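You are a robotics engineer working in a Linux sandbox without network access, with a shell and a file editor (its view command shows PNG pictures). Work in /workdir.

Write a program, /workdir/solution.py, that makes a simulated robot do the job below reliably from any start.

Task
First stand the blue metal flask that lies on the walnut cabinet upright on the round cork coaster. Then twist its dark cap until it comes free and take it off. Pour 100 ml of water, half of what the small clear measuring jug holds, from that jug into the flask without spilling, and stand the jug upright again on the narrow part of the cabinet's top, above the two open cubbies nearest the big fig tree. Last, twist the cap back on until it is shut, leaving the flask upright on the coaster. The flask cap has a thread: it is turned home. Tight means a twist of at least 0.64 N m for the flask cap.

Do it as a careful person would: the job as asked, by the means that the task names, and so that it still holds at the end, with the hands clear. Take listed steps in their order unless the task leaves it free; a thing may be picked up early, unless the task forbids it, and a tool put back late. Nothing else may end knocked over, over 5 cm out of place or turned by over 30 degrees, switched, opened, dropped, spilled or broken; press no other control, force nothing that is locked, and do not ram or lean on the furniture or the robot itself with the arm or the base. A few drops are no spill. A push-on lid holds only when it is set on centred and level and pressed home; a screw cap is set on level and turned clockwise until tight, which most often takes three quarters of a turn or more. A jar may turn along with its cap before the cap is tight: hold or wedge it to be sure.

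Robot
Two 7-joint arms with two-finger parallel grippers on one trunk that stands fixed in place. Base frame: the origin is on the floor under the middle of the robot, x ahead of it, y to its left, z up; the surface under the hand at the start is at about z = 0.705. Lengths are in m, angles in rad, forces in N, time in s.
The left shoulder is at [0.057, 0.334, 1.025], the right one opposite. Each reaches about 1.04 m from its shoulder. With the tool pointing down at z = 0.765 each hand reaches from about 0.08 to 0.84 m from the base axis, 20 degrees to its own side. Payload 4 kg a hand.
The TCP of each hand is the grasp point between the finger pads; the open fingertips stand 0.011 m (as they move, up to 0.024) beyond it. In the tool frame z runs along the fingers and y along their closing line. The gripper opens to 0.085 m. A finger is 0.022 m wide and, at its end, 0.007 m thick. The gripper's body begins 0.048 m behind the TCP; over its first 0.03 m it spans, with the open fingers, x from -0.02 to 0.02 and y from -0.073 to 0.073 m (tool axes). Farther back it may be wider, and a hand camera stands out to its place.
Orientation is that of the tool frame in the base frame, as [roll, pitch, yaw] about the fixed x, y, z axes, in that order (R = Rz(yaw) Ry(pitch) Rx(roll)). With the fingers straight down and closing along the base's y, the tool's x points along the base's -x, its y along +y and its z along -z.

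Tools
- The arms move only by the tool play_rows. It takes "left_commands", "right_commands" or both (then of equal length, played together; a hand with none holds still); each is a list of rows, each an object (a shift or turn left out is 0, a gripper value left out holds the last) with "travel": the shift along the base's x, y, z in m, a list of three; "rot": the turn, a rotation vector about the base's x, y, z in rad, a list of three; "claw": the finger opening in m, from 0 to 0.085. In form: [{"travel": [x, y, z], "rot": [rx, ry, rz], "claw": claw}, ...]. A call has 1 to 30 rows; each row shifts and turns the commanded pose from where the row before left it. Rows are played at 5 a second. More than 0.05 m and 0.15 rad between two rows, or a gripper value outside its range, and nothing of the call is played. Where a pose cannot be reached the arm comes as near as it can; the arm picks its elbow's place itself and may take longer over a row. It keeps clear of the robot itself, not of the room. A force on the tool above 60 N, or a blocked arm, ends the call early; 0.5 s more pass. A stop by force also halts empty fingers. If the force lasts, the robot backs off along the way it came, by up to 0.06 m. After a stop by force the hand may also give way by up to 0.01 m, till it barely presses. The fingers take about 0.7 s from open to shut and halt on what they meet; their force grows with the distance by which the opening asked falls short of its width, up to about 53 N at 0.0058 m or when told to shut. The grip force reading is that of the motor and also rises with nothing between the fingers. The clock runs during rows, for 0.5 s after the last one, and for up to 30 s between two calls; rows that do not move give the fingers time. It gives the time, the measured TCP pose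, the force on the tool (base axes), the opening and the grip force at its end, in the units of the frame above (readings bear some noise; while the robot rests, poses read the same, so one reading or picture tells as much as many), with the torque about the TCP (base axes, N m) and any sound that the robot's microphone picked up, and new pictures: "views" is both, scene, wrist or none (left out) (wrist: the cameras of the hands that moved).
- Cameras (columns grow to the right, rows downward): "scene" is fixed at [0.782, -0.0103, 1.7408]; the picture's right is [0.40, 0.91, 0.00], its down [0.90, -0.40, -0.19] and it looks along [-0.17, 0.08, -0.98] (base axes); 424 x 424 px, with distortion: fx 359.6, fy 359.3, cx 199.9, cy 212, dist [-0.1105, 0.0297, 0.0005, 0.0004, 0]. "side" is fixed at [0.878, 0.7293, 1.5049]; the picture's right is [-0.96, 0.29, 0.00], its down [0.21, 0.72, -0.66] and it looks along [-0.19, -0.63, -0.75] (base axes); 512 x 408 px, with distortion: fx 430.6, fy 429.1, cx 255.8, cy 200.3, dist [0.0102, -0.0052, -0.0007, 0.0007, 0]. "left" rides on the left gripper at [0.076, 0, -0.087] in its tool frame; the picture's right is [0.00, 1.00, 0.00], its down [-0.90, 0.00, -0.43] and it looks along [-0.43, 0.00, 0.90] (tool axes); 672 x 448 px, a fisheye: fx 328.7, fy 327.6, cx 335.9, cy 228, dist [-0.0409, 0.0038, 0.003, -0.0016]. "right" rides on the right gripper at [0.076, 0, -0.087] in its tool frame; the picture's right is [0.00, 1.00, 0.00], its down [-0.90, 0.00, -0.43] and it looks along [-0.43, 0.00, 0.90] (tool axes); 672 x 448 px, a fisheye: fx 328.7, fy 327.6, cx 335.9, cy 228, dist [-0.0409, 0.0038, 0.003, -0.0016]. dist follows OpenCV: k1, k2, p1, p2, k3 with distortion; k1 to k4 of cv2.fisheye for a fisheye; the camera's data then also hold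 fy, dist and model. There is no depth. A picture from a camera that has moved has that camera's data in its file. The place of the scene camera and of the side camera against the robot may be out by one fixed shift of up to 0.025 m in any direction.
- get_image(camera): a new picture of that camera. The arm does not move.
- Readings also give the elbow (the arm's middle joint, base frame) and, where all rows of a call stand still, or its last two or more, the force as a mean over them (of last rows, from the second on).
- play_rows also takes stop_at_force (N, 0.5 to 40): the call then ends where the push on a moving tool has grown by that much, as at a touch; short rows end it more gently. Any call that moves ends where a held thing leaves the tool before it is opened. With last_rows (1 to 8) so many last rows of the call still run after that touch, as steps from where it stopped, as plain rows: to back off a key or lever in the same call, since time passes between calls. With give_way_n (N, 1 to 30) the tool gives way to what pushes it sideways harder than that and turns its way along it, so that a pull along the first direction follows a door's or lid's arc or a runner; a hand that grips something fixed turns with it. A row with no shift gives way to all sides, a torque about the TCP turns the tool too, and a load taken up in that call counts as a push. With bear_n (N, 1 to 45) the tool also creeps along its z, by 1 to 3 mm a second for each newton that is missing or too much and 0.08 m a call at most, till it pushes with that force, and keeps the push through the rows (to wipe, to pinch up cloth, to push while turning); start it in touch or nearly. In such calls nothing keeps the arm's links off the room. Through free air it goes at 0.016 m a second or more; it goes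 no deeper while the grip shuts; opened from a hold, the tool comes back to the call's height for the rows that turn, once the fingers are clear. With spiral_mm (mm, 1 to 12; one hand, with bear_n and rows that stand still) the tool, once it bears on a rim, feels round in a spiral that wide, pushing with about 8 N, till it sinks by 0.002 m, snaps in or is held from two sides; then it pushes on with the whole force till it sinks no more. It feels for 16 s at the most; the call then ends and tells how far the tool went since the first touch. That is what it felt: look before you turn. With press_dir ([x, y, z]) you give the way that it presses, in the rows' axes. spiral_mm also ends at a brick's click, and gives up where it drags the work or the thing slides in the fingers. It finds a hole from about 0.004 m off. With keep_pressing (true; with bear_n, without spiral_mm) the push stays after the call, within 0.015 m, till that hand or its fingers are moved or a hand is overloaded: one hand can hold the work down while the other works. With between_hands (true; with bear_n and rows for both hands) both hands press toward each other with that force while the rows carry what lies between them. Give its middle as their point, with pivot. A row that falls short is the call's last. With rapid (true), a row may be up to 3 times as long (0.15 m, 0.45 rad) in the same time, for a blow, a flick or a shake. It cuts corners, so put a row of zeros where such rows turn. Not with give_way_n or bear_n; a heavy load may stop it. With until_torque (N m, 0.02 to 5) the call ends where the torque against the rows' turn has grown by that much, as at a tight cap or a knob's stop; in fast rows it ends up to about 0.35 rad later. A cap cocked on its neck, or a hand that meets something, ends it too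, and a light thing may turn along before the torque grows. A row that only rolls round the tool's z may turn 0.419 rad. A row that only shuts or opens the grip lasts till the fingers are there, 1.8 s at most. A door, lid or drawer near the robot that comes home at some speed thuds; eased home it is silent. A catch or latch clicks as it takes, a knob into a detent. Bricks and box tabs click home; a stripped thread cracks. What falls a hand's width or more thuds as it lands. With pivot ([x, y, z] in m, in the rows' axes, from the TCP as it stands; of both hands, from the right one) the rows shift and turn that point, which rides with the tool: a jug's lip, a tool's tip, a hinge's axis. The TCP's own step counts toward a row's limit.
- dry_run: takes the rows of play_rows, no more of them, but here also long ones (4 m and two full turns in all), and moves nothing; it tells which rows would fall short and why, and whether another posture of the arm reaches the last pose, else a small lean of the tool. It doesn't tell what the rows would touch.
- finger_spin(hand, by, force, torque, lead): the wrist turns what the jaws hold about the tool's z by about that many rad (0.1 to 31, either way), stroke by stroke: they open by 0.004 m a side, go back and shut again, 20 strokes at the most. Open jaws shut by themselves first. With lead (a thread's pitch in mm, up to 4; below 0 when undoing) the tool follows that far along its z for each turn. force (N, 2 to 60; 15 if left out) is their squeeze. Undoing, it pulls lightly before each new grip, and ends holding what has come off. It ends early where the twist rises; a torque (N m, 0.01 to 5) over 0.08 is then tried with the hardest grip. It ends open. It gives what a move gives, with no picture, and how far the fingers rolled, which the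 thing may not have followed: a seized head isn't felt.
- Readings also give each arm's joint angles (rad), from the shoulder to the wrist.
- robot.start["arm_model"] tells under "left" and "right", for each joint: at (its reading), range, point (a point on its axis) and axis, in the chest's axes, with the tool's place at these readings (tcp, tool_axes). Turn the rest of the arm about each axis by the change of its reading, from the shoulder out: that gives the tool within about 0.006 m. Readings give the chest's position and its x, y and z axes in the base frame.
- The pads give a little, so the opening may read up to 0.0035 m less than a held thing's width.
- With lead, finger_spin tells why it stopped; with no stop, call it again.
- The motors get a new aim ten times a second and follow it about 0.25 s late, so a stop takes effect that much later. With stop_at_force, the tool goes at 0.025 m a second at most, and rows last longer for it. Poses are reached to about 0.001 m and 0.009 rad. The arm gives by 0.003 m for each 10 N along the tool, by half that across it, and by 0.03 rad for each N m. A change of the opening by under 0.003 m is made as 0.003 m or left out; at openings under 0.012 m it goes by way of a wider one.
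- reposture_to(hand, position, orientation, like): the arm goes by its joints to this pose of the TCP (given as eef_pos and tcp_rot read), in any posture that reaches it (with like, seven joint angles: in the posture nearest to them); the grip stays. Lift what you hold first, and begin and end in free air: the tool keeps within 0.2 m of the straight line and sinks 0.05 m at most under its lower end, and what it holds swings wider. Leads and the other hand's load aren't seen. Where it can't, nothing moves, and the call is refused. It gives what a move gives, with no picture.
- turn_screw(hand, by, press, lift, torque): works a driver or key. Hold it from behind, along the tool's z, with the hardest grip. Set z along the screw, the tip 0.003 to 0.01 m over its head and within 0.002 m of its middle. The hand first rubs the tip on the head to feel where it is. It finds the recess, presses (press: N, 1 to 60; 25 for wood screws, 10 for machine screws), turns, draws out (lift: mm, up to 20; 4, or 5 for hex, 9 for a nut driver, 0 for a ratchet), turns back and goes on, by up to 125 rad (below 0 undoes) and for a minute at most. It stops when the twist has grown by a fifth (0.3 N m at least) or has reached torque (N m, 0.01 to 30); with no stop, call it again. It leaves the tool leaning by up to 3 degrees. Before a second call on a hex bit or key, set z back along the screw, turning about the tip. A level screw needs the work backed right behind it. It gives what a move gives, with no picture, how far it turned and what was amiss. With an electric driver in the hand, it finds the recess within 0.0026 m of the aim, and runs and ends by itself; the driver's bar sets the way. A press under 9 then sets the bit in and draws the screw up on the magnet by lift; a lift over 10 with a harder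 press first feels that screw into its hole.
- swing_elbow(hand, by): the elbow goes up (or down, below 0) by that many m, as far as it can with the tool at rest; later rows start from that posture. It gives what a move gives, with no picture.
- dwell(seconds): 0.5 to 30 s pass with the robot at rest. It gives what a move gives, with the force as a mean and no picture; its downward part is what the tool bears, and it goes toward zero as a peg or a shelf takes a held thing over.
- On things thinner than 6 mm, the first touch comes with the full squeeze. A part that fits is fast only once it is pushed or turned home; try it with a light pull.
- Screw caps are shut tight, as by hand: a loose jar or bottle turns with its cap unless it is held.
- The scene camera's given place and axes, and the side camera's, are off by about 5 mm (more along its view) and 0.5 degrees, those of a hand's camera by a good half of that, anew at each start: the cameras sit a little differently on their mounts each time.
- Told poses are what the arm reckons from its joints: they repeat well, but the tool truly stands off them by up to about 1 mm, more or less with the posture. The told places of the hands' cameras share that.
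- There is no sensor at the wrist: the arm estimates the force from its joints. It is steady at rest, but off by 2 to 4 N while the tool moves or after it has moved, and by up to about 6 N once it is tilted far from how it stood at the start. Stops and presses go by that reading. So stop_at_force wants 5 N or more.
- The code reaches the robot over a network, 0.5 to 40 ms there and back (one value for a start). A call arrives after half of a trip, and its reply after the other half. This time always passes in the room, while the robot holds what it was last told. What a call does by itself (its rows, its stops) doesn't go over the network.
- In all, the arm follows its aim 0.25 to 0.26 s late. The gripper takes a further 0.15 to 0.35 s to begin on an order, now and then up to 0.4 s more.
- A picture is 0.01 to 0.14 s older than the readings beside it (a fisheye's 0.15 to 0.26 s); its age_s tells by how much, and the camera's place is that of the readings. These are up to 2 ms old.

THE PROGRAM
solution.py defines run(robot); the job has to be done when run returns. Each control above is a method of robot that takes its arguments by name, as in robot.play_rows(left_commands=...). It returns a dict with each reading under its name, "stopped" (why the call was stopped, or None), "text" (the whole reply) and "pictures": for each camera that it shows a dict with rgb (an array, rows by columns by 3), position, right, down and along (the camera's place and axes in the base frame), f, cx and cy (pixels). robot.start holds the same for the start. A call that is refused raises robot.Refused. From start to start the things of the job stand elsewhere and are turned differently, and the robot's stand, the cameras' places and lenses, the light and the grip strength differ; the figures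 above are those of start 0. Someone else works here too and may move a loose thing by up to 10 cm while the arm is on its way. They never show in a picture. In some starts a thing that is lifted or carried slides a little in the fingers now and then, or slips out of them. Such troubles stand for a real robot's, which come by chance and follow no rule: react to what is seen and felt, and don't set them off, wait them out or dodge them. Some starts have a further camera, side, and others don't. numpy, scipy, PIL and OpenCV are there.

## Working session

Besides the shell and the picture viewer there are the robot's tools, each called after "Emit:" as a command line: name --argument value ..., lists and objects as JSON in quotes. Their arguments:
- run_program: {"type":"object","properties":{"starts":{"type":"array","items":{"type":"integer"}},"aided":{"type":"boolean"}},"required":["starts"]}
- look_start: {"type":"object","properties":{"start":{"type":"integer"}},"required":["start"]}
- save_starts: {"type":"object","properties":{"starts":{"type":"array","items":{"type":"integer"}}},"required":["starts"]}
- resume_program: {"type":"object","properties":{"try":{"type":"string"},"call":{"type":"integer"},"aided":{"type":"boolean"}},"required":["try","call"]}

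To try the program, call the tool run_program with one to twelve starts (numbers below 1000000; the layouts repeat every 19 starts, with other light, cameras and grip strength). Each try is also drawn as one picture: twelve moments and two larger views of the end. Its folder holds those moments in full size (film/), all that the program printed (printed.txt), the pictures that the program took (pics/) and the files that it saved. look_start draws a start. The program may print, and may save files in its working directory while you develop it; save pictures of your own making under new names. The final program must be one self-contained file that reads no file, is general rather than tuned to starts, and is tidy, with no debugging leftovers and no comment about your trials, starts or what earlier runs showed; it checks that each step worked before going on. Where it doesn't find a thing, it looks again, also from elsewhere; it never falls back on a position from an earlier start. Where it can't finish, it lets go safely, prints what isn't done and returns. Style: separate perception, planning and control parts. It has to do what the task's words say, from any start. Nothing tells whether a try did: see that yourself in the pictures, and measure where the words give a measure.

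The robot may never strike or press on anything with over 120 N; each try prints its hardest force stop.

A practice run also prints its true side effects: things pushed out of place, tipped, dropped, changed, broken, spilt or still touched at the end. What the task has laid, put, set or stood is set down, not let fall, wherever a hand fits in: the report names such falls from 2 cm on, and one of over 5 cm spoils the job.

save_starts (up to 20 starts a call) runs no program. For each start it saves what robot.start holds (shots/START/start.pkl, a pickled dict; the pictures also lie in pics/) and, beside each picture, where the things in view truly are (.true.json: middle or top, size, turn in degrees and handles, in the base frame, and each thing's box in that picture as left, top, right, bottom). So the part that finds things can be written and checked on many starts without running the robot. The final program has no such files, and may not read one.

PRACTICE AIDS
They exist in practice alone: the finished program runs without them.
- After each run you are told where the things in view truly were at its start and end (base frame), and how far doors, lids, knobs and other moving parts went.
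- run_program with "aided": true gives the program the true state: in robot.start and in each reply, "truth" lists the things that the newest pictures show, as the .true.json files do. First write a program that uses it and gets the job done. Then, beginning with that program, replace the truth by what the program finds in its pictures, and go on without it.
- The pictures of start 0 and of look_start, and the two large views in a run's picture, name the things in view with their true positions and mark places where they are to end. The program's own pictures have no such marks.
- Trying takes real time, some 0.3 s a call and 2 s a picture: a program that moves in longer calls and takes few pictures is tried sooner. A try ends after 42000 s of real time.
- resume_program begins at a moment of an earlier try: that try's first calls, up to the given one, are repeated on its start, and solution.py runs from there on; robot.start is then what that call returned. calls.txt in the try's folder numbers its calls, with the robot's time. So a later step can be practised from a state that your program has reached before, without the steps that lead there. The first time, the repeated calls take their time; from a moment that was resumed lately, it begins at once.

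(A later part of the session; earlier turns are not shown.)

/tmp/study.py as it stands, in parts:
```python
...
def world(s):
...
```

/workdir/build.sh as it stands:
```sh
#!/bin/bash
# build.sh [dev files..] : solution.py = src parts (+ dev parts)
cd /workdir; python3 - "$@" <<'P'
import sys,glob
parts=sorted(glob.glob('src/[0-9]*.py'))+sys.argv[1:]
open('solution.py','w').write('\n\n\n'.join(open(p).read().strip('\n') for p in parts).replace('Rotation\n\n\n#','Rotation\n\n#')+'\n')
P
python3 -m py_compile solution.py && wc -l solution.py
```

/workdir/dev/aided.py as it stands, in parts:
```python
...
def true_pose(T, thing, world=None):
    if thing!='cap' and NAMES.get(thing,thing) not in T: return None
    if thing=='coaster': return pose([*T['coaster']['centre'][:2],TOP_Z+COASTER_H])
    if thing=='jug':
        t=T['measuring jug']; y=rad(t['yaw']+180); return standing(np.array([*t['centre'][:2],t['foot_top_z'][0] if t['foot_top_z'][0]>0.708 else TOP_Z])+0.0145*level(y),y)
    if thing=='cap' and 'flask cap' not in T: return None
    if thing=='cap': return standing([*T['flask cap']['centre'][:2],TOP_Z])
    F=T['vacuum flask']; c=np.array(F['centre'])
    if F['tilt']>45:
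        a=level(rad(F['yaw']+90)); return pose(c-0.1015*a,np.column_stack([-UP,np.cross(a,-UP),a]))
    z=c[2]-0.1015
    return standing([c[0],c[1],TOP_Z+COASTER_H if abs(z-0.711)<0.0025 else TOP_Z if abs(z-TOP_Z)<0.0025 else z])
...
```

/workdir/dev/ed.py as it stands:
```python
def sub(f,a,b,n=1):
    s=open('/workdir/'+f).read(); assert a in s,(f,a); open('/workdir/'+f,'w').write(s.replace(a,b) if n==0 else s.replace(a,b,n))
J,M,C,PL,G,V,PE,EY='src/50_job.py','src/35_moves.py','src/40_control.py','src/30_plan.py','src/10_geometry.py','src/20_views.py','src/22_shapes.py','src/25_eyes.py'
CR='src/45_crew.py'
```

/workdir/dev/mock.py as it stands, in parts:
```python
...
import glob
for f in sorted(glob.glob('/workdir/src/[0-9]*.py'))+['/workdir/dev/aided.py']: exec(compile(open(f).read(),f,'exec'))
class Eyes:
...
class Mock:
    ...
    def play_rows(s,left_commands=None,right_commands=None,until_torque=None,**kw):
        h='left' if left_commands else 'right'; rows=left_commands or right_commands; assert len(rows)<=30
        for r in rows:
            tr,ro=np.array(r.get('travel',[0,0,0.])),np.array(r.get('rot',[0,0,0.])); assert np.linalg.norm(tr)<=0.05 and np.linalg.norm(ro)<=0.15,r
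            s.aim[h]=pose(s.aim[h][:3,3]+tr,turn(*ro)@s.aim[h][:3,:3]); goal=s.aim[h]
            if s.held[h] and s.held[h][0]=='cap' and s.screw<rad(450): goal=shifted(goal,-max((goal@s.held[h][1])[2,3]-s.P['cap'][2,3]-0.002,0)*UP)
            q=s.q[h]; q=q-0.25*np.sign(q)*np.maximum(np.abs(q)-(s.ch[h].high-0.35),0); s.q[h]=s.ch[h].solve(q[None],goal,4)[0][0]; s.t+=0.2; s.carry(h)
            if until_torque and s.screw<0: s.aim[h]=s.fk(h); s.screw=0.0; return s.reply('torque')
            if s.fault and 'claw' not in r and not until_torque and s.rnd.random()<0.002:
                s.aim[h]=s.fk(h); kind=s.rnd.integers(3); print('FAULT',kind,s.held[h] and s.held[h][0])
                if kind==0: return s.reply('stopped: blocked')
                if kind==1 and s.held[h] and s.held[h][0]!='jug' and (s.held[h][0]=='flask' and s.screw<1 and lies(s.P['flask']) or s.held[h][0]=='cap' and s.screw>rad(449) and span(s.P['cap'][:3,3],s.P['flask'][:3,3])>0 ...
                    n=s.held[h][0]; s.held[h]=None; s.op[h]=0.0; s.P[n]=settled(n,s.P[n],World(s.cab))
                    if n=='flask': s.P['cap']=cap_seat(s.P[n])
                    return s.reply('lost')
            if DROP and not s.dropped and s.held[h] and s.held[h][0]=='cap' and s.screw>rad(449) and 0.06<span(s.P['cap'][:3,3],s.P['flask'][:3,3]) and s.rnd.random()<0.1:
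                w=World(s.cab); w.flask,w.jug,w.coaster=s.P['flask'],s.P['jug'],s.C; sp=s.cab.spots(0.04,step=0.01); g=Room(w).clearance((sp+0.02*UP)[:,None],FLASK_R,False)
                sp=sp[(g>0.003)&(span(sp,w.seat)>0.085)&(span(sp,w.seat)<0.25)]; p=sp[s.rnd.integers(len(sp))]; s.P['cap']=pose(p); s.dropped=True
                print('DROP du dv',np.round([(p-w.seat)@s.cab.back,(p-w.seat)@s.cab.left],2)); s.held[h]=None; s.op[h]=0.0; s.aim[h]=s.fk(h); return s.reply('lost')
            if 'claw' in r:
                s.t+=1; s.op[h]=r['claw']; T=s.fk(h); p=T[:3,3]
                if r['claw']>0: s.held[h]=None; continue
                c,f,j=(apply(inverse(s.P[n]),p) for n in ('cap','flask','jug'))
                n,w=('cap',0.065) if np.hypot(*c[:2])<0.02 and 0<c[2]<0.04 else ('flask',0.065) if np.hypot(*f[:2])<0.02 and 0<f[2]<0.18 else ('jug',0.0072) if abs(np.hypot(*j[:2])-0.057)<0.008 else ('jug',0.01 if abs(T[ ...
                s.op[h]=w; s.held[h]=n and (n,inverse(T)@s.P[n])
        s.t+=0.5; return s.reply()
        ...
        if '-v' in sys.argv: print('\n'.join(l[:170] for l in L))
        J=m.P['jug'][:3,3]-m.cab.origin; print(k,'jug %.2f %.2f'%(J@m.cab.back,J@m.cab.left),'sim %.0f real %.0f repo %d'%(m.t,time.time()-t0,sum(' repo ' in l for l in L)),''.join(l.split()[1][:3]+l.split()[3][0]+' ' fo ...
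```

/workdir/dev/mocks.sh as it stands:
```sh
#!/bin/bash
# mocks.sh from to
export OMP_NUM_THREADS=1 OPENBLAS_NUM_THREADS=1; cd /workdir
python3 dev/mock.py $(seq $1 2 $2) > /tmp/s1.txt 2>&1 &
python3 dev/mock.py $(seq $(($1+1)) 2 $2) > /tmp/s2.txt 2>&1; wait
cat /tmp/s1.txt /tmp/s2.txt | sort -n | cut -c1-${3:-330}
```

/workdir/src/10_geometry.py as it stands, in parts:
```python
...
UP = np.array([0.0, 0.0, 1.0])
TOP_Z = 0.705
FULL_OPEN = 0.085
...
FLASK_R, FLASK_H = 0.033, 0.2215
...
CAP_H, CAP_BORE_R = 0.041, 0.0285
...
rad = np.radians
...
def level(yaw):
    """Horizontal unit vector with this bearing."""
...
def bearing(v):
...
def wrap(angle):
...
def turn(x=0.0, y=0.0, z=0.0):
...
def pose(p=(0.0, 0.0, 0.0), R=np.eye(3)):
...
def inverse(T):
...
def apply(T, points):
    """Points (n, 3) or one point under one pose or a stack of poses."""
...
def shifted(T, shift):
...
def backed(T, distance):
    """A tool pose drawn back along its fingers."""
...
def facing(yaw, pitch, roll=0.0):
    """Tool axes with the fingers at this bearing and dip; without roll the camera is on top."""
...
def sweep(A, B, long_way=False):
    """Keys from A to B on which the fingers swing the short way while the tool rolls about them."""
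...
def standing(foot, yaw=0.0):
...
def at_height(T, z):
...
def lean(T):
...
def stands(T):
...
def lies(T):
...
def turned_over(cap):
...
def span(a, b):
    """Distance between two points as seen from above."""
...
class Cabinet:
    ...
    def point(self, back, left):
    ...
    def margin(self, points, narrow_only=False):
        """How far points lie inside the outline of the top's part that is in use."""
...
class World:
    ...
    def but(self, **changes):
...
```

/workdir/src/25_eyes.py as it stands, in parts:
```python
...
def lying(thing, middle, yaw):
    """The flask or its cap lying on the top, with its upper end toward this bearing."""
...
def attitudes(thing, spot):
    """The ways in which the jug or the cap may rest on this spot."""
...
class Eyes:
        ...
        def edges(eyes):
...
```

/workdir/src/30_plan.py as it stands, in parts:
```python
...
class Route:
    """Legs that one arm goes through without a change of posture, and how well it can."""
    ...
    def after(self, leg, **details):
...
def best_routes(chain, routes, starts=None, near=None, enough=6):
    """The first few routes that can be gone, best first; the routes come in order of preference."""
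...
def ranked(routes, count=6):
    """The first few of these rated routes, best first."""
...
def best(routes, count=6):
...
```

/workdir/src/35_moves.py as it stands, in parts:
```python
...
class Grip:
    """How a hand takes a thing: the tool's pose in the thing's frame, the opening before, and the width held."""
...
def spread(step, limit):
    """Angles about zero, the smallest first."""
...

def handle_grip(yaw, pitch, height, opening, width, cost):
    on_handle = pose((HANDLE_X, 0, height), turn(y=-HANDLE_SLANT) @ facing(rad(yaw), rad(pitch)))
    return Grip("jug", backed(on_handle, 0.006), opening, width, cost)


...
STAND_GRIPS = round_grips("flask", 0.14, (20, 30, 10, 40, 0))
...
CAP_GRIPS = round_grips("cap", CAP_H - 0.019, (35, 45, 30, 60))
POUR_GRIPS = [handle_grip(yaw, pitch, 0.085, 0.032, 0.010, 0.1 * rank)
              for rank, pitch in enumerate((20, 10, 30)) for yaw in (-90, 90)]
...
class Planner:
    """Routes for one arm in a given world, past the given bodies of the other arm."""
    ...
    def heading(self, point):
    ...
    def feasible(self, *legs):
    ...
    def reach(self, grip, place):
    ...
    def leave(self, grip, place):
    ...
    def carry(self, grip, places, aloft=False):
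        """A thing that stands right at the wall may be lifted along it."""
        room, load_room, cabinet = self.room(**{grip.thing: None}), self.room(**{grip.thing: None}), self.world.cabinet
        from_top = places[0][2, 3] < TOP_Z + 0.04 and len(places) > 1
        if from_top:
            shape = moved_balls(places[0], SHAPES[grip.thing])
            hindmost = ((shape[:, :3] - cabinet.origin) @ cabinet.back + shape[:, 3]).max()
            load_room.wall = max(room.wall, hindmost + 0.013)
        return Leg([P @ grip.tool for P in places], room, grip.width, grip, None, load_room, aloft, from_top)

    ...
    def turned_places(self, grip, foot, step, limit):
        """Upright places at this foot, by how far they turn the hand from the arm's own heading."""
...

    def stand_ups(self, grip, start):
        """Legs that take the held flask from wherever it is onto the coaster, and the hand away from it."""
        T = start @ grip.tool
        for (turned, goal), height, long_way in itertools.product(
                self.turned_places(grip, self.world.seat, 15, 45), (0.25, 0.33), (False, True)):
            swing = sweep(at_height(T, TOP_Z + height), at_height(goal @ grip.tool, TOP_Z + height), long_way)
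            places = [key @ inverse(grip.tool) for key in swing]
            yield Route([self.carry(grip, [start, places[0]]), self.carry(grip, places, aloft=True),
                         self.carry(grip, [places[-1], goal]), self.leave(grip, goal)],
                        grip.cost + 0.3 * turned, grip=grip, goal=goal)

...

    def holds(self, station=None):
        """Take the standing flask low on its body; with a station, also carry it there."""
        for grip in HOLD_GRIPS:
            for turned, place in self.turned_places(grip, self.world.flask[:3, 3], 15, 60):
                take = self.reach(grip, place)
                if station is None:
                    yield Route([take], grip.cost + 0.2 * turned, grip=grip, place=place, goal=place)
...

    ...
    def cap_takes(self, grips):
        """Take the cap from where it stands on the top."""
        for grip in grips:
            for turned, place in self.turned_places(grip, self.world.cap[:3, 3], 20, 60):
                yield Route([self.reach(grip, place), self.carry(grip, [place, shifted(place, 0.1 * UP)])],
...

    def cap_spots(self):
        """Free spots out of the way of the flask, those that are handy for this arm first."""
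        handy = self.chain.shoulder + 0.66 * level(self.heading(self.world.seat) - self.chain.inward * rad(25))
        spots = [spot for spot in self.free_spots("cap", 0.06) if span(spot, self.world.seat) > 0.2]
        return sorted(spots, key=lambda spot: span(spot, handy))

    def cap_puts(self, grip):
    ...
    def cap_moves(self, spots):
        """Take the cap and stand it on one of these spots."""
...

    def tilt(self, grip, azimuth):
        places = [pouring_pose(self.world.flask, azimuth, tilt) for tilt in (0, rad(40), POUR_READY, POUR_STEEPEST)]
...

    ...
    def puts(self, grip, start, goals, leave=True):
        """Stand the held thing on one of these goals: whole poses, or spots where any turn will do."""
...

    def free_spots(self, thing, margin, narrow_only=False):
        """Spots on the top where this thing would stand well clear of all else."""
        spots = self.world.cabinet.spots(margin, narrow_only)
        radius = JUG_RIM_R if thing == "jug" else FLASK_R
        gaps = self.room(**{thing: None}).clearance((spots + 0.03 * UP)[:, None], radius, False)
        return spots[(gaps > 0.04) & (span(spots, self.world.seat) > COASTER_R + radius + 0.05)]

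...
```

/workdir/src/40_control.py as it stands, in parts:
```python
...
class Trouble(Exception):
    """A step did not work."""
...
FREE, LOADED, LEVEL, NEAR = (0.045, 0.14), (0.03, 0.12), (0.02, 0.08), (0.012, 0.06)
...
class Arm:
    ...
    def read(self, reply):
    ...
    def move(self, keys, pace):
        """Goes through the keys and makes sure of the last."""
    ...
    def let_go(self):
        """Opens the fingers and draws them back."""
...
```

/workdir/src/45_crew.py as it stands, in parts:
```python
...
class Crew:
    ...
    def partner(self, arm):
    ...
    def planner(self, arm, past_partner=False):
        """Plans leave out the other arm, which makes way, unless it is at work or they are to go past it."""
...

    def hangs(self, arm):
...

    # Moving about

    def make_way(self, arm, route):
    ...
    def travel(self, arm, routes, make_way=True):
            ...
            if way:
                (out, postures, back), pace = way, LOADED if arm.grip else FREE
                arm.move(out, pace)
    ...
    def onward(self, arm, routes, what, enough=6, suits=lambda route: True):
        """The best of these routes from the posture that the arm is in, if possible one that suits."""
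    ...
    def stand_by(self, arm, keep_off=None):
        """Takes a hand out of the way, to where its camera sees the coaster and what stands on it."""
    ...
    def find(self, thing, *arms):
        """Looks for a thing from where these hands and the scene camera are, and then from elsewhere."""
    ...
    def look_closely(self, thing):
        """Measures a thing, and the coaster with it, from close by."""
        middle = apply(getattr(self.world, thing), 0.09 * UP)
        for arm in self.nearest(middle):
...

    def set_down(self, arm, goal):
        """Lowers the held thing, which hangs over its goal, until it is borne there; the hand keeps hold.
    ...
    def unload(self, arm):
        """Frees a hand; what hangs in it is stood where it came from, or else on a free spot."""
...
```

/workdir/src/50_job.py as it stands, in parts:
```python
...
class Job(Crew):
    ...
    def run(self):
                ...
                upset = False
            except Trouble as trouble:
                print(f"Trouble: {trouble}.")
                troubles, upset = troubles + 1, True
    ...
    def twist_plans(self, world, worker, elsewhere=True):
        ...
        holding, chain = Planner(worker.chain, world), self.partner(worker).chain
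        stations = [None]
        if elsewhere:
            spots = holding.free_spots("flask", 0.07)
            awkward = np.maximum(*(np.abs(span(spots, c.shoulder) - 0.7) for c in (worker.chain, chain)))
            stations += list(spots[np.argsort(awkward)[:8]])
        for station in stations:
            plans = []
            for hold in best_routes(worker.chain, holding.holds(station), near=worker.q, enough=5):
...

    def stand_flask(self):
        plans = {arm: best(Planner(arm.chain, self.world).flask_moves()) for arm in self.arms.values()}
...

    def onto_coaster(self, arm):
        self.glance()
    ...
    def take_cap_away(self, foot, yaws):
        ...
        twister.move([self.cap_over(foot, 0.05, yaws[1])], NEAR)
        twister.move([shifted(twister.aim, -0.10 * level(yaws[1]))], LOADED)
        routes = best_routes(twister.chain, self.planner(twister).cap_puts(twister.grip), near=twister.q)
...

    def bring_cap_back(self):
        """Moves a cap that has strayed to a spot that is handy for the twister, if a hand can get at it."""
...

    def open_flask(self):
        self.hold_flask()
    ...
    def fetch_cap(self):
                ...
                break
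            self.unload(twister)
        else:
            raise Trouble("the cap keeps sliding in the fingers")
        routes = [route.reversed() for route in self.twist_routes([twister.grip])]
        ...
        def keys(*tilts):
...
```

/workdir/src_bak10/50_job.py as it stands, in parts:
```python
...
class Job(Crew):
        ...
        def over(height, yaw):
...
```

```bash
cd /workdir && cat > /tmp/e2.py <<'P'
exec(open('/workdir/dev/ed.py').read())
sub(M,'''def handle_grip(''','''def turning_grips(pitches, cost, short=0.0):
    """Grips on the cap with the hand either way up; at a pitch below zero the hand comes from its open end."""
    return [Grip("cap", backed(pose(CAP_H / 2 * UP, facing(0, rad(pitch), roll)), short), FULL_OPEN, 2 * FLASK_R, cost)
            for pitch in pitches for roll in (0, np.pi)]


def handle_grip(''')
sub(M,'''POUR_GRIPS = [''','''RIGHTING_GRIPS, UPENDING_GRIPS = turning_grips((35, 55), 0.0), turning_grips((-35, -55), 6.0)
LEVEL_GRIPS = turning_grips((0,), 2.0, 0.008)
POUR_GRIPS = [''')
sub(M,'places[0][2, 3] < TOP_Z + 0.04 and','places[0][2, 3] < TOP_Z + 0.045 and')
a=open('/workdir/'+M).read()
i,j=a.index('    def stand_ups('),a.index('    def holds(')
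a=a[:i]+'''    def turnovers(self, grip, start, goals):
        """Legs that swing the held thing through the air into one of these goals, and take the hand away from it."""
        T, heights = start @ grip.tool, (0.25, 0.33) if grip.thing == "flask" else (0.08, 0.13, 0.2)
        goals = (pair for pair in goals if self.feasible(self.leave(grip, pair[1])))
        for turned, goal in goals:
            for height, long_way in itertools.product(heights, (False, True)):
                swing = sweep(at_height(T, TOP_Z + height), at_height(goal @ grip.tool, TOP_Z + height), long_way)
                places = [key @ inverse(grip.tool) for key in swing]
                yield Route([self.carry(grip, [start, places[0]]), self.carry(grip, places, aloft=True),
                             self.carry(grip, [places[-1], goal]), self.leave(grip, goal)],
                            grip.cost + 0.3 * turned, grip=grip, goal=goal)

    def stand_ups(self, grip, start, spot):
        return self.turnovers(grip, start, self.turned_places(grip, spot, 15, 45))

    def flask_moves(self, spot):
        """Take the flask, lying or standing, and stand it on this spot."""
        flask = self.world.flask
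        for grip in STAND_GRIPS:
            for place in [flask] if lies(flask) else [P for _, P in self.turned_places(grip, flask[:3, 3], 20, 40)]:
                take = self.reach(grip, place)
                if self.feasible(take):
                    moves = self.stand_ups(grip, place, spot) if lies(flask) else self.puts(grip, place, [spot])
                    yield from best_routes(self.chain, (route.after(take) for route in moves), enough=3)

'''+a[j:]
open('/workdir/'+M,'w').write(a)
sub(M,'''        """Take the cap from where it stands on the top."""
        for grip in grips:
''','''        """Take the cap from where it stands upright on the top."""
        for grip in grips if stands(self.world.cap) else []:
''')
sub(M,'''        """Free spots out of the way of the flask, those that are handy for this arm first."""
        handy = self.chain.shoulder + 0.66 * level(self.heading(self.world.seat) - self.chain.inward * rad(25))
        spots = [spot for spot in self.free_spots("cap", 0.06) if span(spot, self.world.seat) > 0.2]
        return sorted(spots, key=lambda spot: span(spot, handy))
''','''        """Free spots out of the way of the flask, first those that are handy for this arm and far from the edges."""
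        handy = self.chain.shoulder + 0.66 * level(self.heading(self.world.seat) - self.chain.inward * rad(25))
        spots = [spot for spot in self.free_spots("cap", 0.06) if span(spot, self.world.seat) > 0.2]
        return sorted(spots, key=lambda spot: span(spot, handy) + 2 * max(0.12 - self.world.cabinet.margin(spot), 0))
''')
sub(M,'''    def tilt(self, grip, azimuth):''','''    def cap_places(self, grip, cap):
        """The cap in this place under the turns about its own axis that suit the grip, by how far they are off."""
        if lies(cap):
            return [(abs(spin), cap @ pose(R=turn(z=spin))) for spin in spread(20, 20)]
        foot = at_height(cap, TOP_Z)[:3, 3]
        square = [(0.0, standing(foot, bearing(self.world.cabinet.back)))]
        places = square if grip in LEVEL_GRIPS else self.turned_places(grip, foot, 20, 40)
        return [(turned, place if stands(cap) else turned_over(place)) for turned, place in places]

    def edge_spots(self):
        """Free spots at the front edge, the nearest first, where a level hand can take the cap and roll it over."""
        cabinet = self.world.cabinet
        spots = self.free("cap", cabinet.point(0.042 - cabinet.HALF_DEPTH, np.linspace(-0.2, 0.2, 9)))
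        return [spot for spot in sorted(spots, key=lambda spot: span(spot, self.world.cap[:3, 3]))
                if all(self.feasible(self.reach(g, standing(spot, bearing(cabinet.back)))) for g in LEVEL_GRIPS)]

    def cap_turns(self):
        """Take a cap that has tipped over and stand it upright; failing that, upside down at the front edge."""
        inner, edge = ([pose(spot) for spot in spots[:5]] for spots in (self.cap_spots(), self.edge_spots()))
        for grips, ends in ((RIGHTING_GRIPS, inner), (LEVEL_GRIPS, edge), (UPENDING_GRIPS, [*map(turned_over, edge)])):
            for grip in grips:
                for turned, place in self.cap_places(grip, self.world.cap):
                    take = self.reach(grip, place)
                    if self.feasible(take):
                        moves = self.turnovers(grip, place, (p for end in ends for p in self.cap_places(grip, end)))
                        routes = (route.after(take, cost=route.cost + 0.5 * turned) for route in moves)
                        yield from best_routes(self.chain, routes, enough=2)

    def tilt(self, grip, azimuth):''')
sub(M,'''    def free_spots(self, thing, margin, narrow_only=False):
        """Spots on the top where this thing would stand well clear of all else."""
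        spots = self.world.cabinet.spots(margin, narrow_only)
        radius''','''    def free_spots(self, thing, margin, narrow_only=False):
        return self.free(thing, self.world.cabinet.spots(margin, narrow_only))

    def free(self, thing, spots):
        """Those of the spots on which this thing would stand well clear of all else."""
        radius''')

# crew
sub(CR,'''    # Moving about
''','''    def ablest(self, routes, favoured=None):
        """The arm that does best on the routes that routes(planner) offers; None if neither can go any."""
        plans = {arm: best(routes(Planner(arm.chain, self.world))) for arm in self.arms.values()}
        able = [arm for arm in plans if plans[arm]]
        return max(able, key=lambda arm: plans[arm].score + 0.5 * (arm is favoured), default=None)

    # Moving about
''')
sub(CR,'middle = apply(getattr(self.world, thing), 0.09 * UP)','middle = apply(getattr(self.world, thing), (0.02 if thing == "cap" else 0.09) * UP)')
sub(CR,'''    def set_down(self, arm, goal):''','''    def turn_over(self, arm, routes, pace):
        """Swings the held thing through the air until it hangs over its goal; gives that goal."""
        route = self.onward(arm, routes, f"turn the {arm.grip.thing} over")
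        arm.move([key for leg in route.legs[:2] for key in leg.keys[1:]], pace)
        return route.goal

    def set_down(self, arm, goal):''')
sub(CR,'(out, postures, back), pace = way, LOADED if arm.grip else FREE','(out, postures, back), pace = way, LEVEL if arm.grip else FREE')

# job
a=open('/workdir/'+J).read()
i,j=a.index('    def stand_flask('),a.index('    def onto_coaster(')
a=a[:i]+'''    def shared_spots(self, world):
        """Free spots for the flask, those that are handy for both arms first."""
        spots = Planner(self.worker.chain, world).free_spots("flask", 0.07)
        awkward = np.max([np.abs(span(spots, arm.chain.shoulder) - 0.7) for arm in self.arms.values()], 0)
        return list(spots[np.argsort(awkward)[:8]])

    def stand_flask(self):
        if arm := self.ablest(lambda planner: planner.flask_moves(self.world.seat), self.twister):
            self.raise_flask(arm, lambda: self.world.seat)
            return self.onto_coaster(arm)
        self.pass_flask_on()

    def pass_flask_on(self):
        """Where no arm reaches both the flask and the coaster, one stands the flask where the other gets at it."""
        for spot, arm in itertools.product(self.shared_spots(self.world), self.arms.values()):
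            taker = Planner(self.partner(arm).chain, self.world.but(flask=standing(spot)))
            if best(Planner(arm.chain, self.world).flask_moves(spot), 1) and best(taker.flask_moves(self.world.seat), 1):
                self.raise_flask(arm, lambda: spot)
                self.carry(arm, [spot], "a place that both hands reach")
                return self.find("flask", arm)
        raise Trouble("the flask is out of reach")

    def raise_flask(self, arm, spot):
        """Takes the flask and, if it lies, swings it upright over the place that spot() gives."""
        self.stand_by(self.partner(arm))
        self.take(arm, "flask", lambda: ranked(self.planner(arm).flask_moves(spot())))
        if lies(arm.held):
            self.turn_over(arm, self.planner(arm).stand_ups(arm.grip, arm.held, spot()), LOADED)

'''+a[j:]
i,j=a.index('    def bring_cap_back('),a.index('    def open_flask(')
a=a[:i]+'''    def right_cap(self):
        """Turns a cap that has come to lie on its side or on its top until it stands upright; tells if it does."""
        for _ in range(4):
            self.look_closely("cap")
            if stands(self.world.cap) or not (arm := self.ablest(Planner.cap_turns, self.twister)):
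                break
            goal = self.take(arm, "cap", lambda: ranked(self.planner(arm).cap_turns())).goal
            self.turn_over(arm, self.planner(arm).turnovers(arm.grip, arm.held, [(0.0, goal)]), LEVEL)
            self.set_down(arm, goal)
            arm.let_go()
        return stands(self.world.cap)

    def bring_cap_back(self):
        """Stands a cap that has strayed upright on a spot that is handy for the twister, if a hand can get at it."""
        with contextlib.suppress(Trouble):
            self.find("cap", *self.arms.values())
        if self.world.cap is None or not self.right_cap():
            return
        spots = self.planner(self.twister).cap_spots()
        if span(self.world.cap[:3, 3], spots[0]) < 0.1:
            return
        for arm in (self.twister, self.worker):
            if best(self.planner(arm).cap_moves(spots), 1):
                self.take(arm, "cap", lambda: ranked(self.planner(arm).cap_moves(spots), 4))
                self.carry(arm, spots, "a place for the cap")
                return self.find("cap", arm)

'''+a[j:]
open('/workdir/'+J,'w').write(a)
sub(J,'''        stations = [None]
        if elsewhere:
            spots = holding.free_spots("flask", 0.07)
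            awkward = np.maximum(*(np.abs(span(spots, c.shoulder) - 0.7) for c in (worker.chain, chain)))
            stations += list(spots[np.argsort(awkward)[:8]])
        for station in stations:
''','''        for station in [None, *self.shared_spots(world)] if elsewhere else [None]:
''')
sub(J,'''            self.unload(twister)
        else:''','''            self.unload(twister)
            self.find("cap", twister)
        else:''')
sub(J,'''            except Trouble as trouble:
                print''','''            except Exception as trouble:
                print''')
sub(J,'twister.move([shifted(twister.aim, -0.10 * level(yaws[1]))], LOADED)','twister.move([shifted(twister.aim, -0.10 * level(yaws[1]))], LEVEL)')
P
python3 /tmp/e2.py && ./build.sh && awk 'length>120{print FILENAME": "FNR}' src/*.py; python3 --version; grep -n "LOADED" src/*.py
```

```text
2448 solution.py
src/50_job.py: 181
Python 3.13.15
src/40_control.py:14:FREE, LOADED, LEVEL, NEAR = (0.045, 0.14), (0.03, 0.12), (0.02, 0.08), (0.012, 0.06)
src/50_job.py:192:            self.turn_over(arm, self.planner(arm).stand_ups(arm.grip, arm.held, spot()), LOADED)
```

```bash
cd /workdir && cat > /tmp/e3.py <<'P'
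exec(open('/workdir/dev/ed.py').read())
sub(J,'self.raise_flask(arm, lambda: self.world.seat)','self.raise_flask(arm, self.world.seat)')
sub(J,'self.raise_flask(arm, lambda: spot)','self.raise_flask(arm, spot)')
sub(J,'over the place that spot() gives.','over this spot.')
sub(J,'spot())','spot)',0)
sub(J,'''            taker = Planner(self.partner(arm).chain, self.world.but(flask=standing(spot)))
            if best(Planner(arm.chain, self.world).flask_moves(spot), 1) and best(taker.flask_moves(self.world.seat), 1):
''','''            giver = Planner(arm.chain, self.world)
            taker = Planner(self.partner(arm).chain, self.world.but(flask=standing(spot)))
            if best(giver.flask_moves(spot), 1) and best(taker.flask_moves(self.world.seat), 1):
''')
sub('dev/mock.py','''s.P['cap']=pose(p); s.dropped=True
                print('DROP du dv',''','''A=attitudes('cap',p); kind=s.rnd.integers(1,3) if DROP>1 else 0; s.P['cap']=A[kind if kind<2 else s.rnd.integers(2,16)]; s.dropped=True
                print('DROP',['up','down','side %.0f'%np.degrees(wrap(bearing(s.P['cap'][:3,2])-bearing(s.cab.back)))][kind],'uv',np.round([(p-s.cab.origin)@s.cab.back,(p-s.cab.origin)@s.cab.left],2),'d',''')
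sub('dev/mock.py',"(span(sp,w.seat)<0.25)]","(span(sp,w.seat)<(0.25 if DROP<2 else 0.45))&((sp-s.cab.origin)@s.cab.left>-0.35)]")
sub('dev/mock.py',"print(k,'jug %.2f","print(k,'BADCAP'*bool(lean(m.P['cap'])>0.1 or m.screw>0.1),'jug %.2f")
sub('dev/aided.py','''    if thing=='cap': return standing([*T['flask cap']['centre'][:2],TOP_Z])''','''    if thing=='cap':
        t=T['flask cap']; P=standing([*t['centre'][:2],TOP_Z])
        return P if t['tilt']<45 else turned_over(P) if t['tilt']>135 else lying('cap',np.array(t['centre']),rad(t['yaw']+90))''')
P
python3 /tmp/e3.py && ./build.sh && awk 'length>120{print FILENAME": "FNR}' src/*.py; cp /tmp/s1.txt /tmp/old_s1.txt; cp /tmp/s2.txt /tmp/old_s2.txt; time LIMIT=250 dev/mocks.sh 0 18
```

```text
2449 solution.py
0  jug 0.05 -0.15 sim 365 real 37 repo 13 meaN shaN star oper pour pour shur Nonr  []
1  jug -0.10 0.05 sim 432 real 24 repo 12 meaN shaN star oper pour pour shur Nonr  []
2  jug 0.00 0.00 sim 373 real 31 repo 11 meaN shaN star oper pour shur Nonr  []
3  jug -0.10 0.20 sim 558 real 47 repo 21 meaN shaN star oper pour pour shur shar shur Nonr  ['Trouble: the left hand did not get where it should.']
4  jug -0.05 0.00 sim 423 real 26 repo 12 meaN shaN star oper pour shur Nonr  []
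5  jug -0.05 0.05 sim 341 real 18 repo 7 meaN shaN star oper pour shur Nonr  []
6  jug 0.00 0.10 sim 528 real 23 repo 10 meaN shaN stal stal opel poul poul shul Nonl  []
7  jug -0.05 -0.00 sim 364 real 31 repo 9 meaN shaN star oper pour pour shur Nonr  []
8  jug 0.05 0.00 sim 432 real 46 repo 16 meaN shaN star oper pour pour shur shar shur Nonr  ['Trouble: the right hand finds no way to the flask.']
9  jug -0.05 0.05 sim 489 real 20 repo 17 meaN shaN star oper pour pour shur Nonr  []
10  jug 0.00 0.05 sim 501 real 17 repo 10 meaN shaN star oper pour pour shur Nonr  []
11  jug -0.10 0.00 sim 377 real 23 repo 15 meaN shaN star oper pour pour shur Nonr  []
12  jug 0.00 0.10 sim 462 real 56 repo 8 meaN shaN stal opel poul shul Nonl  []
13  jug 0.05 -0.20 sim 350 real 27 repo 8 meaN shaN star oper pour pour shur Nonr  []
14  jug 0.05 -0.20 sim 355 real 32 repo 8 meaN shaN star oper pour pour shur Nonr  []
15  jug 0.05 -0.05 sim 382 real 31 repo 14 meaN shaN star oper pour pour shur Nonr  []
16  jug 0.05 -0.15 sim 312 real 31 repo 7 meaN shaN star oper pour shur Nonr  []
17  jug -0.10 0.00 sim 366 real 22 repo 15 meaN shaN star oper pour pour shur Nonr  []
18  jug 0.05 -0.20 sim 327 real 25 repo 7 meaN shaN star oper pour shur Nonr  []
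real	5m23.059s
user	9m21.651s
sys	0m0.351s
```

```bash
cd /workdir && cat /tmp/old_s1.txt /tmp/old_s2.txt | sort -n | cut -c1-200; export OMP_NUM_THREADS=1; (LIMIT=250 python3 dev/mock.py -v 3 > /tmp/m3.txt &  LIMIT=250 python3 dev/mock.py -v 8 > /tmp/m8.txt; wait); grep -n -B14 -A3 Trouble /tmp/m3.txt | cut -c1-170 | head -40;  grep -n -B14 -A3 Trouble /tmp/m8.txt | cut -c1-170 | head -40
```

```text
0 jug 0.05 -0.15 sim 379 real 38 repo 17 meaN shaN star oper pour pour shur Nonr  []
1 jug -0.10 0.05 sim 435 real 24 repo 11 meaN shaN star oper pour pour shur Nonr  []
2 jug -0.05 0.05 sim 364 real 32 repo 9 meaN shaN star oper pour shur Nonr  []
3 jug 0.05 0.00 sim 477 real 33 repo 15 meaN shaN star oper pour pour shur Nonr  []
4 jug 0.00 0.00 sim 425 real 30 repo 12 meaN shaN star oper pour shur Nonr  []
5 jug -0.05 0.05 sim 339 real 21 repo 7 meaN shaN star oper pour shur Nonr  []
6 jug 0.00 0.10 sim 491 real 21 repo 8 meaN shaN stal opel poul poul shul Nonl  []
7 jug -0.05 -0.00 sim 376 real 33 repo 9 meaN shaN star oper pour pour shur Nonr  []
8 jug 0.05 0.00 sim 437 real 50 repo 17 meaN shaN star oper pour pour shur shar shur Nonr  ['Trouble: the right hand finds no way to the flask.']
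9 jug -0.05 0.10 sim 475 real 21 repo 13 meaN shaN star oper pour pour shur Nonr  []
10 jug 0.00 0.05 sim 494 real 17 repo 9 meaN shaN star oper pour pour shur Nonr  []
11 jug -0.10 0.05 sim 361 real 25 repo 13 meaN shaN star oper pour pour shur Nonr  []
12 jug 0.00 0.10 sim 509 real 90 repo 14 meaN shaN stal opel shal stal poul shul Nonl  ['Trouble: the right hand did not get where it should.']
13 jug 0.05 -0.20 sim 362 real 29 repo 11 meaN shaN star oper pour pour shur Nonr  []
14 jug 0.05 -0.20 sim 356 real 33 repo 10 meaN shaN star oper pour pour shur Nonr  []
15 jug 0.00 -0.05 sim 372 real 32 repo 12 meaN shaN star oper pour pour shur Nonr  []
16 jug 0.05 -0.15 sim 310 real 31 repo 7 meaN shaN star oper pour shur Nonr  []
17 jug -0.10 0.05 sim 374 real 25 repo 13 meaN shaN star oper pour pour shur Nonr  []
18 jug 0.05 -0.20 sim 316 real 28 repo 5 meaN shaN star oper pour shur Nonr  []
208-  #201 t448.3 play l n7 [0.699, -0.226, 0.9152] o0.0850 F[0, 0, 0] M[0, 0, 0] q[0.87, 1.09, -0.19, 0.92, 1.3, 0.82, -1.6] | lag[0, 0, 0]
209-  #202 t450.0 play l n1 [0.699, -0.226, 0.9152] o0.0650 F[0, 0, 0] M[0, 0, 0] q[0.87, 1.09, -0.19, 0.92, 1.3, 0.82, -1.6] | lag[0, 0, 0]
210-  #203 t452.7 play l n11 [0.699, -0.226, 0.9136] o0.0650 F[0, 0, 0] M[0, 0, 0] q[0.53, 0.97, -0.15, 1.2, 1.91, -0.23, -1.61] | lag[0, 0, 0] oM[0, 0, 0] HELD cap d[-1,
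211-  #204 t454.4 play l n1 [0.699, -0.226, 0.9136] o0.0850 F[0, 0, 0] M[0, 0, 0] q[0.53, 0.97, -0.15, 1.2, 1.91, -0.23, -1.61] | lag[0, 0, 0]
212-  #205 t456.3 play l n7 [0.699, -0.226, 0.9146] o0.0850 F[0, 0, 0] M[0, 0, 0] q[0.88, 1.08, -0.14, 0.92, 1.26, 0.79, -1.6] | lag[0, 0, 0]
213-  #206 t458.0 play l n1 [0.699, -0.226, 0.9146] o0.0650 F[0, 0, 0] M[0, 0, 0] q[0.88, 1.08, -0.14, 0.92, 1.26, 0.79, -1.6] | lag[0, 0, 0]
214-  #207 t460.7 play l n11 [0.699, -0.226, 0.9131] o0.0650 F[0, 0, 0] M[0, 0, 0] q[0.51, 0.98, -0.21, 1.2, 1.99, -0.2, -1.65] | lag[0, 0, 0] oM[0, 0, 0] HELD cap d[-1, 
215-  #208 t462.4 play l n1 [0.699, -0.226, 0.9131] o0.0850 F[0, 0, 0] M[0, 0, 0] q[0.51, 0.98, -0.21, 1.2, 1.99, -0.2, -1.65] | lag[0, 0, 0]
216-  #209 t464.3 play l n7 [0.699, -0.226, 0.9141] o0.0850 F[0, 0, 0] M[0, 0, 0] q[0.93, 1.08, -0.03, 0.93, 1.16, 0.75, -1.57] | lag[0, 0, 0]
217-  #210 t466.0 play l n1 [0.699, -0.226, 0.9141] o0.0650 F[0, 0, 0] M[0, 0, 0] q[0.93, 1.08, -0.03, 0.93, 1.16, 0.75, -1.57] | lag[0, 0, 0]
218-  #211 t468.7 play l n11 [0.699, -0.226, 0.9125] o0.0650 F[0, 0, 0] M[0, 0, 0] q[0.48, 0.98, -0.25, 1.2, 2.08, -0.18, -1.71] | lag[0, 0, 0] oM[0, 0, 0] HELD cap d[-1,
219-  #212 t470.4 play l n1 [0.699, -0.226, 0.9125] o0.0850 F[0, 0, 0] M[0, 0, 0] q[0.48, 0.98, -0.25, 1.2, 2.08, -0.18, -1.71] | lag[0, 0, 0]
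220-  #213 t472.3 play l n7 [0.6987, -0.2263, 0.9134] o0.0850 F[0, 0, 0] M[0, 0, 0] q[1.36, 1.5, 1.71, 0.96, 1.88, -0.82, -3.05] | lag[0, 0, 0]
221-  #214 t474.8 play l n10 [0.6987, -0.2263, 0.9134] o0.0850 F[0, 0, 0] M[0, 0, 0] q[1.34, 1.6, 1.95, 0.96, 1.64, -0.95, -3.03] | lag[0, 0, 0]
222:Trouble: the left hand did not get where it should.
223-  #215 t477.3 play l n10 [0.6172, -0.2177, 0.9707] o0.0850 F[0, 0, 0] M[0, 0, 0] q[1.53, 1.55, 2.0, 1.19, 1.67, -1.04, -2.92] | lag[0, 0, 0]
224-  #216 t479.0 play r n1 [0.699, -0.226, 0.771] o0.0850 F[0, 0, 0] M[0, 0, 0] q[-0.12, 1.28, -0.07, 1.99, 0.49, -1.44, 0.12] | lag[0, 0, 0] flask[0.699, -0.226, 0.8105
225-  #217 t481.5 play r n10 [0.6098, -0.2661, 0.7918] o0.0850 F[0, 0, 0] M[0, 0, 0] q[-0.22, 1.28, 0.0, 2.26, 0.63, -1.69, 0.24] | lag[0, 0, 0]
--
247-  #237 t538.4 play l n1 [0.699, -0.226, 0.9135] o0.0650 F[0, 0, 0] M[0, 0, 0] q[0.99, 1.11, 0.29, 0.74, 0.41, 0.79, -1.04] | lag[0, 0, 0]
248-  #238 t538.6 play l n16 [0.699, -0.226, 0.9125] o0.0650 F[0, 0, 0] M[0, 0, 0] STOP torque q[0.97, 1.07, 0.27, 0.82, 0.42, 0.69, -0.98] | lag[0, 0, 0] oM[0, 0, 0] HEL
249-  #239 t540.3 play l n1 [0.699, -0.226, 0.9125] o0.0850 F[0, 0, 0] M[0, 0, 0] q[0.97, 1.07, 0.27, 0.82, 0.42, 0.69, -0.98] | lag[0, 0, 0]
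250-  #240 t541.2 play l n2 [0.699, -0.226, 0.9135] o0.0850 F[0, 0, 0] M[0, 0, 0] q[0.99, 1.11, 0.3, 0.74, 0.41, 0.79, -1.04] | lag[0, 0, 0]
251-  #241 t542.9 play l n1 [0.699, -0.226, 0.9135] o0.0650 F[0, 0, 0] M[0, 0, 0] q[0.99, 1.11, 0.3, 0.74, 0.41, 0.79, -1.04] | lag[0, 0, 0]
252-  #242 t543.1 play l n16 [0.699, -0.226, 0.9125] o0.0650 F[0, 0, 0] M[0, 0, 0] STOP torque q[0.97, 1.07, 0.27, 0.82, 0.42, 0.69, -0.98] | lag[0, 0, 0] oM[0, 0, 0] HEL
253-  #243 t544.8 play l n1 [0.699, -0.226, 0.9125] o0.0850 F[0, 0, 0] M[0, 0, 0] q[0.97, 1.07, 0.27, 0.82, 0.42, 0.69, -0.98] | lag[0, 0, 0]
254-  #244 t547.1 play l n9 [0.699, -0.226, 0.9135] o0.0850 F[0, 0, 0] M[0, 0, 0] q[0.29, 1.25, -0.97, 0.71, 0.43, 0.79, 0.69] | lag[0, 0, 0]
255-  #245 t549.6 play l n10 [0.682, -0.1574, 0.9842] o0.0850 F[0, 0, 0] M[0, 0, 0] q[0.12, 1.09, -1.01, 0.92, 0.4, 0.81, 0.67] | lag[0, 0, 0]
256-  #246 t551.5 play l n7 [0.6794, 0.0571, 0.9789] o0.0850 F[0, 0, 0] M[0, 0, 0] q[-0.51, 1.4, -1.46, 1.2, 0.28, 0.87, 1.28] | lag[0, 0, 0]
257-  #247 t553.2 play r n1 [0.699, -0.226, 0.771] o0.0850 F[0, 0, 0] M[0, 0, 0] q[-0.12, 1.28, -0.08, 1.99, 0.5, -1.43, 0.13] | lag[0, 0, 0] flask[0.699, -0.226, 0.8105]
258-  #248 t555.7 play r n10 [0.6098, -0.2661, 0.7918] o0.0850 F[0, 0, 0] M[0, 0, 0] q[-0.22, 1.28, -0.0, 2.26, 0.63, -1.68, 0.24] | lag[0, 0, 0]
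259-STEP None worker right t556
260-  #249 t557.8 play r n8 [0.5331, -0.4562, 0.9789] o0.0850 F[0, 0, 0] M[0, 0, 0] q[-0.61, 0.74, 0.39, 1.77, 1.87, -1.62, -0.58] | lag[0, 0, 0]
261:3  jug -0.10 0.20 sim 558 real 48 repo 21 meaN shaN star oper pour pour shur shar shur Nonr  ['Trouble: the left hand did not get where it should.']
105-  #99 t251.9 dwel r n0 [0.7761, -0.1709, 1.0762] o0.0100 F[0, 0, 0] M[0, 0, 0] q[0.57, 0.64, 0.31, 1.88, -0.36, -0.8, 1.29] | HELD jug d[-2, 0, 1] dt0 dy0 |
106-  #100 t257.0 play r n23 [0.8217, -0.2926, 0.9003] o0.0100 F[0, 0, 0] M[0, 0, 0] q[-0.44, 1.0, -0.49, 1.67, 0.59, -0.57, 0.04] | lag[0, 0, 0] HELD jug d[-2, 0, 1] dt0
107-  #101 t259.1 play l n8 [0.6479, 0.2877, 1.0681] o0.0850 F[0, 0, 0] M[0, 0, 0] q[-0.96, 1.34, -1.69, 1.28, 0.37, 1.1, 1.13] | lag[0, 0, 0]
108-  #102 t265.6 play r n30 [0.8556, 0.0654, 1.0721] o0.0100 F[0, 0, 0] M[0, 0, 0] q[1.07, 1.15, 1.23, 1.0, -0.72, 0.34, -0.37] | lag[0, 0, 0] HELD jug d[-2, 0, 1] dt0 d
109-  #103 t266.3 play r n1 [0.8563, 0.0733, 1.0721] o0.0100 F[0, 0, 0] M[0, 0, 0] q[1.07, 1.17, 1.27, 0.96, -0.72, 0.37, -0.42] | lag[0, 0, 0] HELD jug d[-2, 0, 1] dt0 d
110-  #104 t271.4 play r n23 [0.8563, 0.0733, 0.8271] o0.0100 F[0, 0, 0] M[0, 0, 0] q[1.08, 1.56, 1.25, 1.03, -0.86, 0.09, -0.58] | lag[0, 0, 0] HELD jug d[-2, 0, 1] dt0 
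111-  #105 t274.7 play r n14 [0.8563, 0.0733, 0.7901] o0.0100 F[0, 0, 0] M[0, 0, 0] q[1.08, 1.65, 1.3, 0.99, -0.89, 0.1, -0.65] | lag[0, 0, 0] HELD jug d[-2, 0, 1] dt0 dy
112-  #106 t276.4 play r n1 [0.8563, 0.0733, 0.7901] o0.0320 F[0, 0, 0] M[0, 0, 0] q[1.08, 1.65, 1.3, 0.99, -0.89, 0.1, -0.65] | lag[0, 0, 0] jug[0.8603, 0.154, 0.7735] y
113-  #107 t278.9 play r n10 [0.7624, 0.0702, 0.8242] o0.0320 F[0, 0, 0] M[0, 0, 0] q[1.27, 1.44, 1.08, 1.39, -0.8, -0.12, -0.55] | lag[0, 0, 0]
114-  #108 t283.8 play l n22 [0.7314, 0.247, 0.8467] o0.0850 F[0, 0, 0] M[0, 0, 0] q[-0.69, 1.33, -1.4, 1.63, 1.67, 0.74, 2.62] | lag[0, 0, 0]
115-  #109 t290.3 play l n30 [0.7264, 0.2602, 0.9012] o0.0850 F[0, 0, 0] M[0, 0, 0] q[-0.67, 1.02, -1.11, 1.56, 0.96, 0.49, -0.28] | lag[0, 0, 0]
116-  #110 t295.0 play l n21 [0.747, 0.2682, 0.8467] o0.0850 F[0, 0, 0] M[0, 0, 0] q[-0.48, 0.96, -0.63, 1.48, -0.13, 0.34, -2.1] | lag[0, 0, 0]
117-STEP shut_flask worker right t295
118-  #111 t296.9 play l n7 [0.6808, 0.1648, 1.0212] o0.0850 F[0, 0, 0] M[0, 0, 0] q[-0.05, 0.8, -0.49, 0.84, 0.1, 1.41, -2.12] | lag[0, 0, 0]
119:Trouble: the right hand finds no way to the flask.
120-  #112 t298.4 play r n5 [0.7624, 0.0702, 0.9642] o0.0320 F[0, 0, 0] M[0, 0, 0] q[1.29, 1.19, 1.14, 1.42, -0.69, 0.02, -0.45] | lag[0, 0, 0]
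121-  #113 t302.4 repo r n0 [0.7525, -0.1193, 1.0142] o0.0320 F[0, 0, 0] M[0, 0, 0] q[0.76, 0.81, 0.91, 1.09, -0.65, 0.99, -1.14] |
122-  #114 t306.4 repo r n0 [0.5472, -0.2892, 1.2412] o0.0320 F[0, 0, 0] M[0, 0, 0] q[0.23, 0.43, 0.69, 0.77, -0.61, 1.96, -1.83] |
--
163-  #153 t409.5 play l n1 [0.742, -0.064, 0.9135] o0.0650 F[0, 0, 0] M[0, 0, 0] q[0.65, 1.04, -0.29, 0.91, 1.12, 1.04, -1.54] | lag[0, 0, 0]
164-  #154 t410.1 play l n20 [0.742, -0.064, 0.9125] o0.0650 F[0, 0, 0] M[0, 0, 0] STOP torque q[0.56, 0.95, -0.32, 1.13, 1.2, 0.79, -1.48] | lag[0, 0, 0] oM[0, 0, 0] HEL
165-  #155 t411.8 play l n1 [0.742, -0.064, 0.9125] o0.0850 F[0, 0, 0] M[0, 0, 0] q[0.56, 0.95, -0.32, 1.13, 1.2, 0.79, -1.48] | lag[0, 0, 0]
166-  #156 t412.7 play l n2 [0.742, -0.064, 0.9135] o0.0850 F[0, 0, 0] M[0, 0, 0] q[0.66, 1.04, -0.28, 0.91, 1.11, 1.03, -1.54] | lag[0, 0, 0]
167-  #157 t414.4 play l n1 [0.742, -0.064, 0.9135] o0.0650 F[0, 0, 0] M[0, 0, 0] q[0.66, 1.04, -0.28, 0.91, 1.11, 1.03, -1.54] | lag[0, 0, 0]
168-  #158 t414.6 play l n20 [0.742, -0.064, 0.9125] o0.0650 F[0, 0, 0] M[0, 0, 0] STOP torque q[0.63, 1.0, -0.29, 1.0, 1.14, 0.95, -1.53] | lag[0, 0, 0] oM[0, 0, 0] HELD
169-  #159 t416.3 play l n1 [0.742, -0.064, 0.9125] o0.0850 F[0, 0, 0] M[0, 0, 0] q[0.63, 1.0, -0.29, 1.0, 1.14, 0.95, -1.53] | lag[0, 0, 0] cap[0.742, -0.064, 0.9095] y0
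170-  #160 t419.0 play l n11 [0.742, -0.064, 0.9135] o0.0850 F[0, 0, 0] M[0, 0, 0] q[-0.08, 1.36, -1.43, 0.89, 0.88, 0.93, 0.65] | lag[0, 0, 0]
171-  #161 t421.5 play l n10 [0.7237, 0.0043, 0.9842] o0.0850 F[0, 0, 0] M[0, 0, 0] q[-0.24, 1.25, -1.5, 1.0, 0.82, 1.02, 0.65] | lag[0, 0, 0]
172-  #162 t423.4 play l n7 [0.6687, 0.2101, 0.9789] o0.0850 F[0, 0, 0] M[0, 0, 0] q[-0.83, 1.57, -1.76, 1.39, 0.71, 0.94, 0.98] | lag[0, 0, 0]
173-  #163 t425.1 play r n1 [0.742, -0.064, 0.771] o0.0850 F[0, 0, 0] M[0, 0, 0] q[0.08, 1.34, -0.41, 1.77, 0.1, -1.26, 0.4] | lag[0, 0, 0] flask[0.742, -0.064, 0.8105] y
174-  #164 t427.6 play r n10 [0.6509, -0.0995, 0.7918] o0.0850 F[0, 0, 0] M[0, 0, 0] q[0.05, 1.31, -0.4, 2.11, 0.12, -1.55, 0.42] | lag[0, 0, 0]
175-STEP None worker right t428
176-  #165 t432.5 play r n22 [0.6468, -0.2809, 1.0212] o0.0850 F[0, 0, 0] M[0, 0, 0] q[0.09, 0.62, 0.3, 1.13, -0.46, 1.36, -1.75] | lag[0, 0, 0]
177:8  jug 0.05 0.00 sim 432 real 45 repo 16 meaN shaN star oper pour pour shur shar shur Nonr  ['Trouble: the right hand finds no way to the flask.']
```

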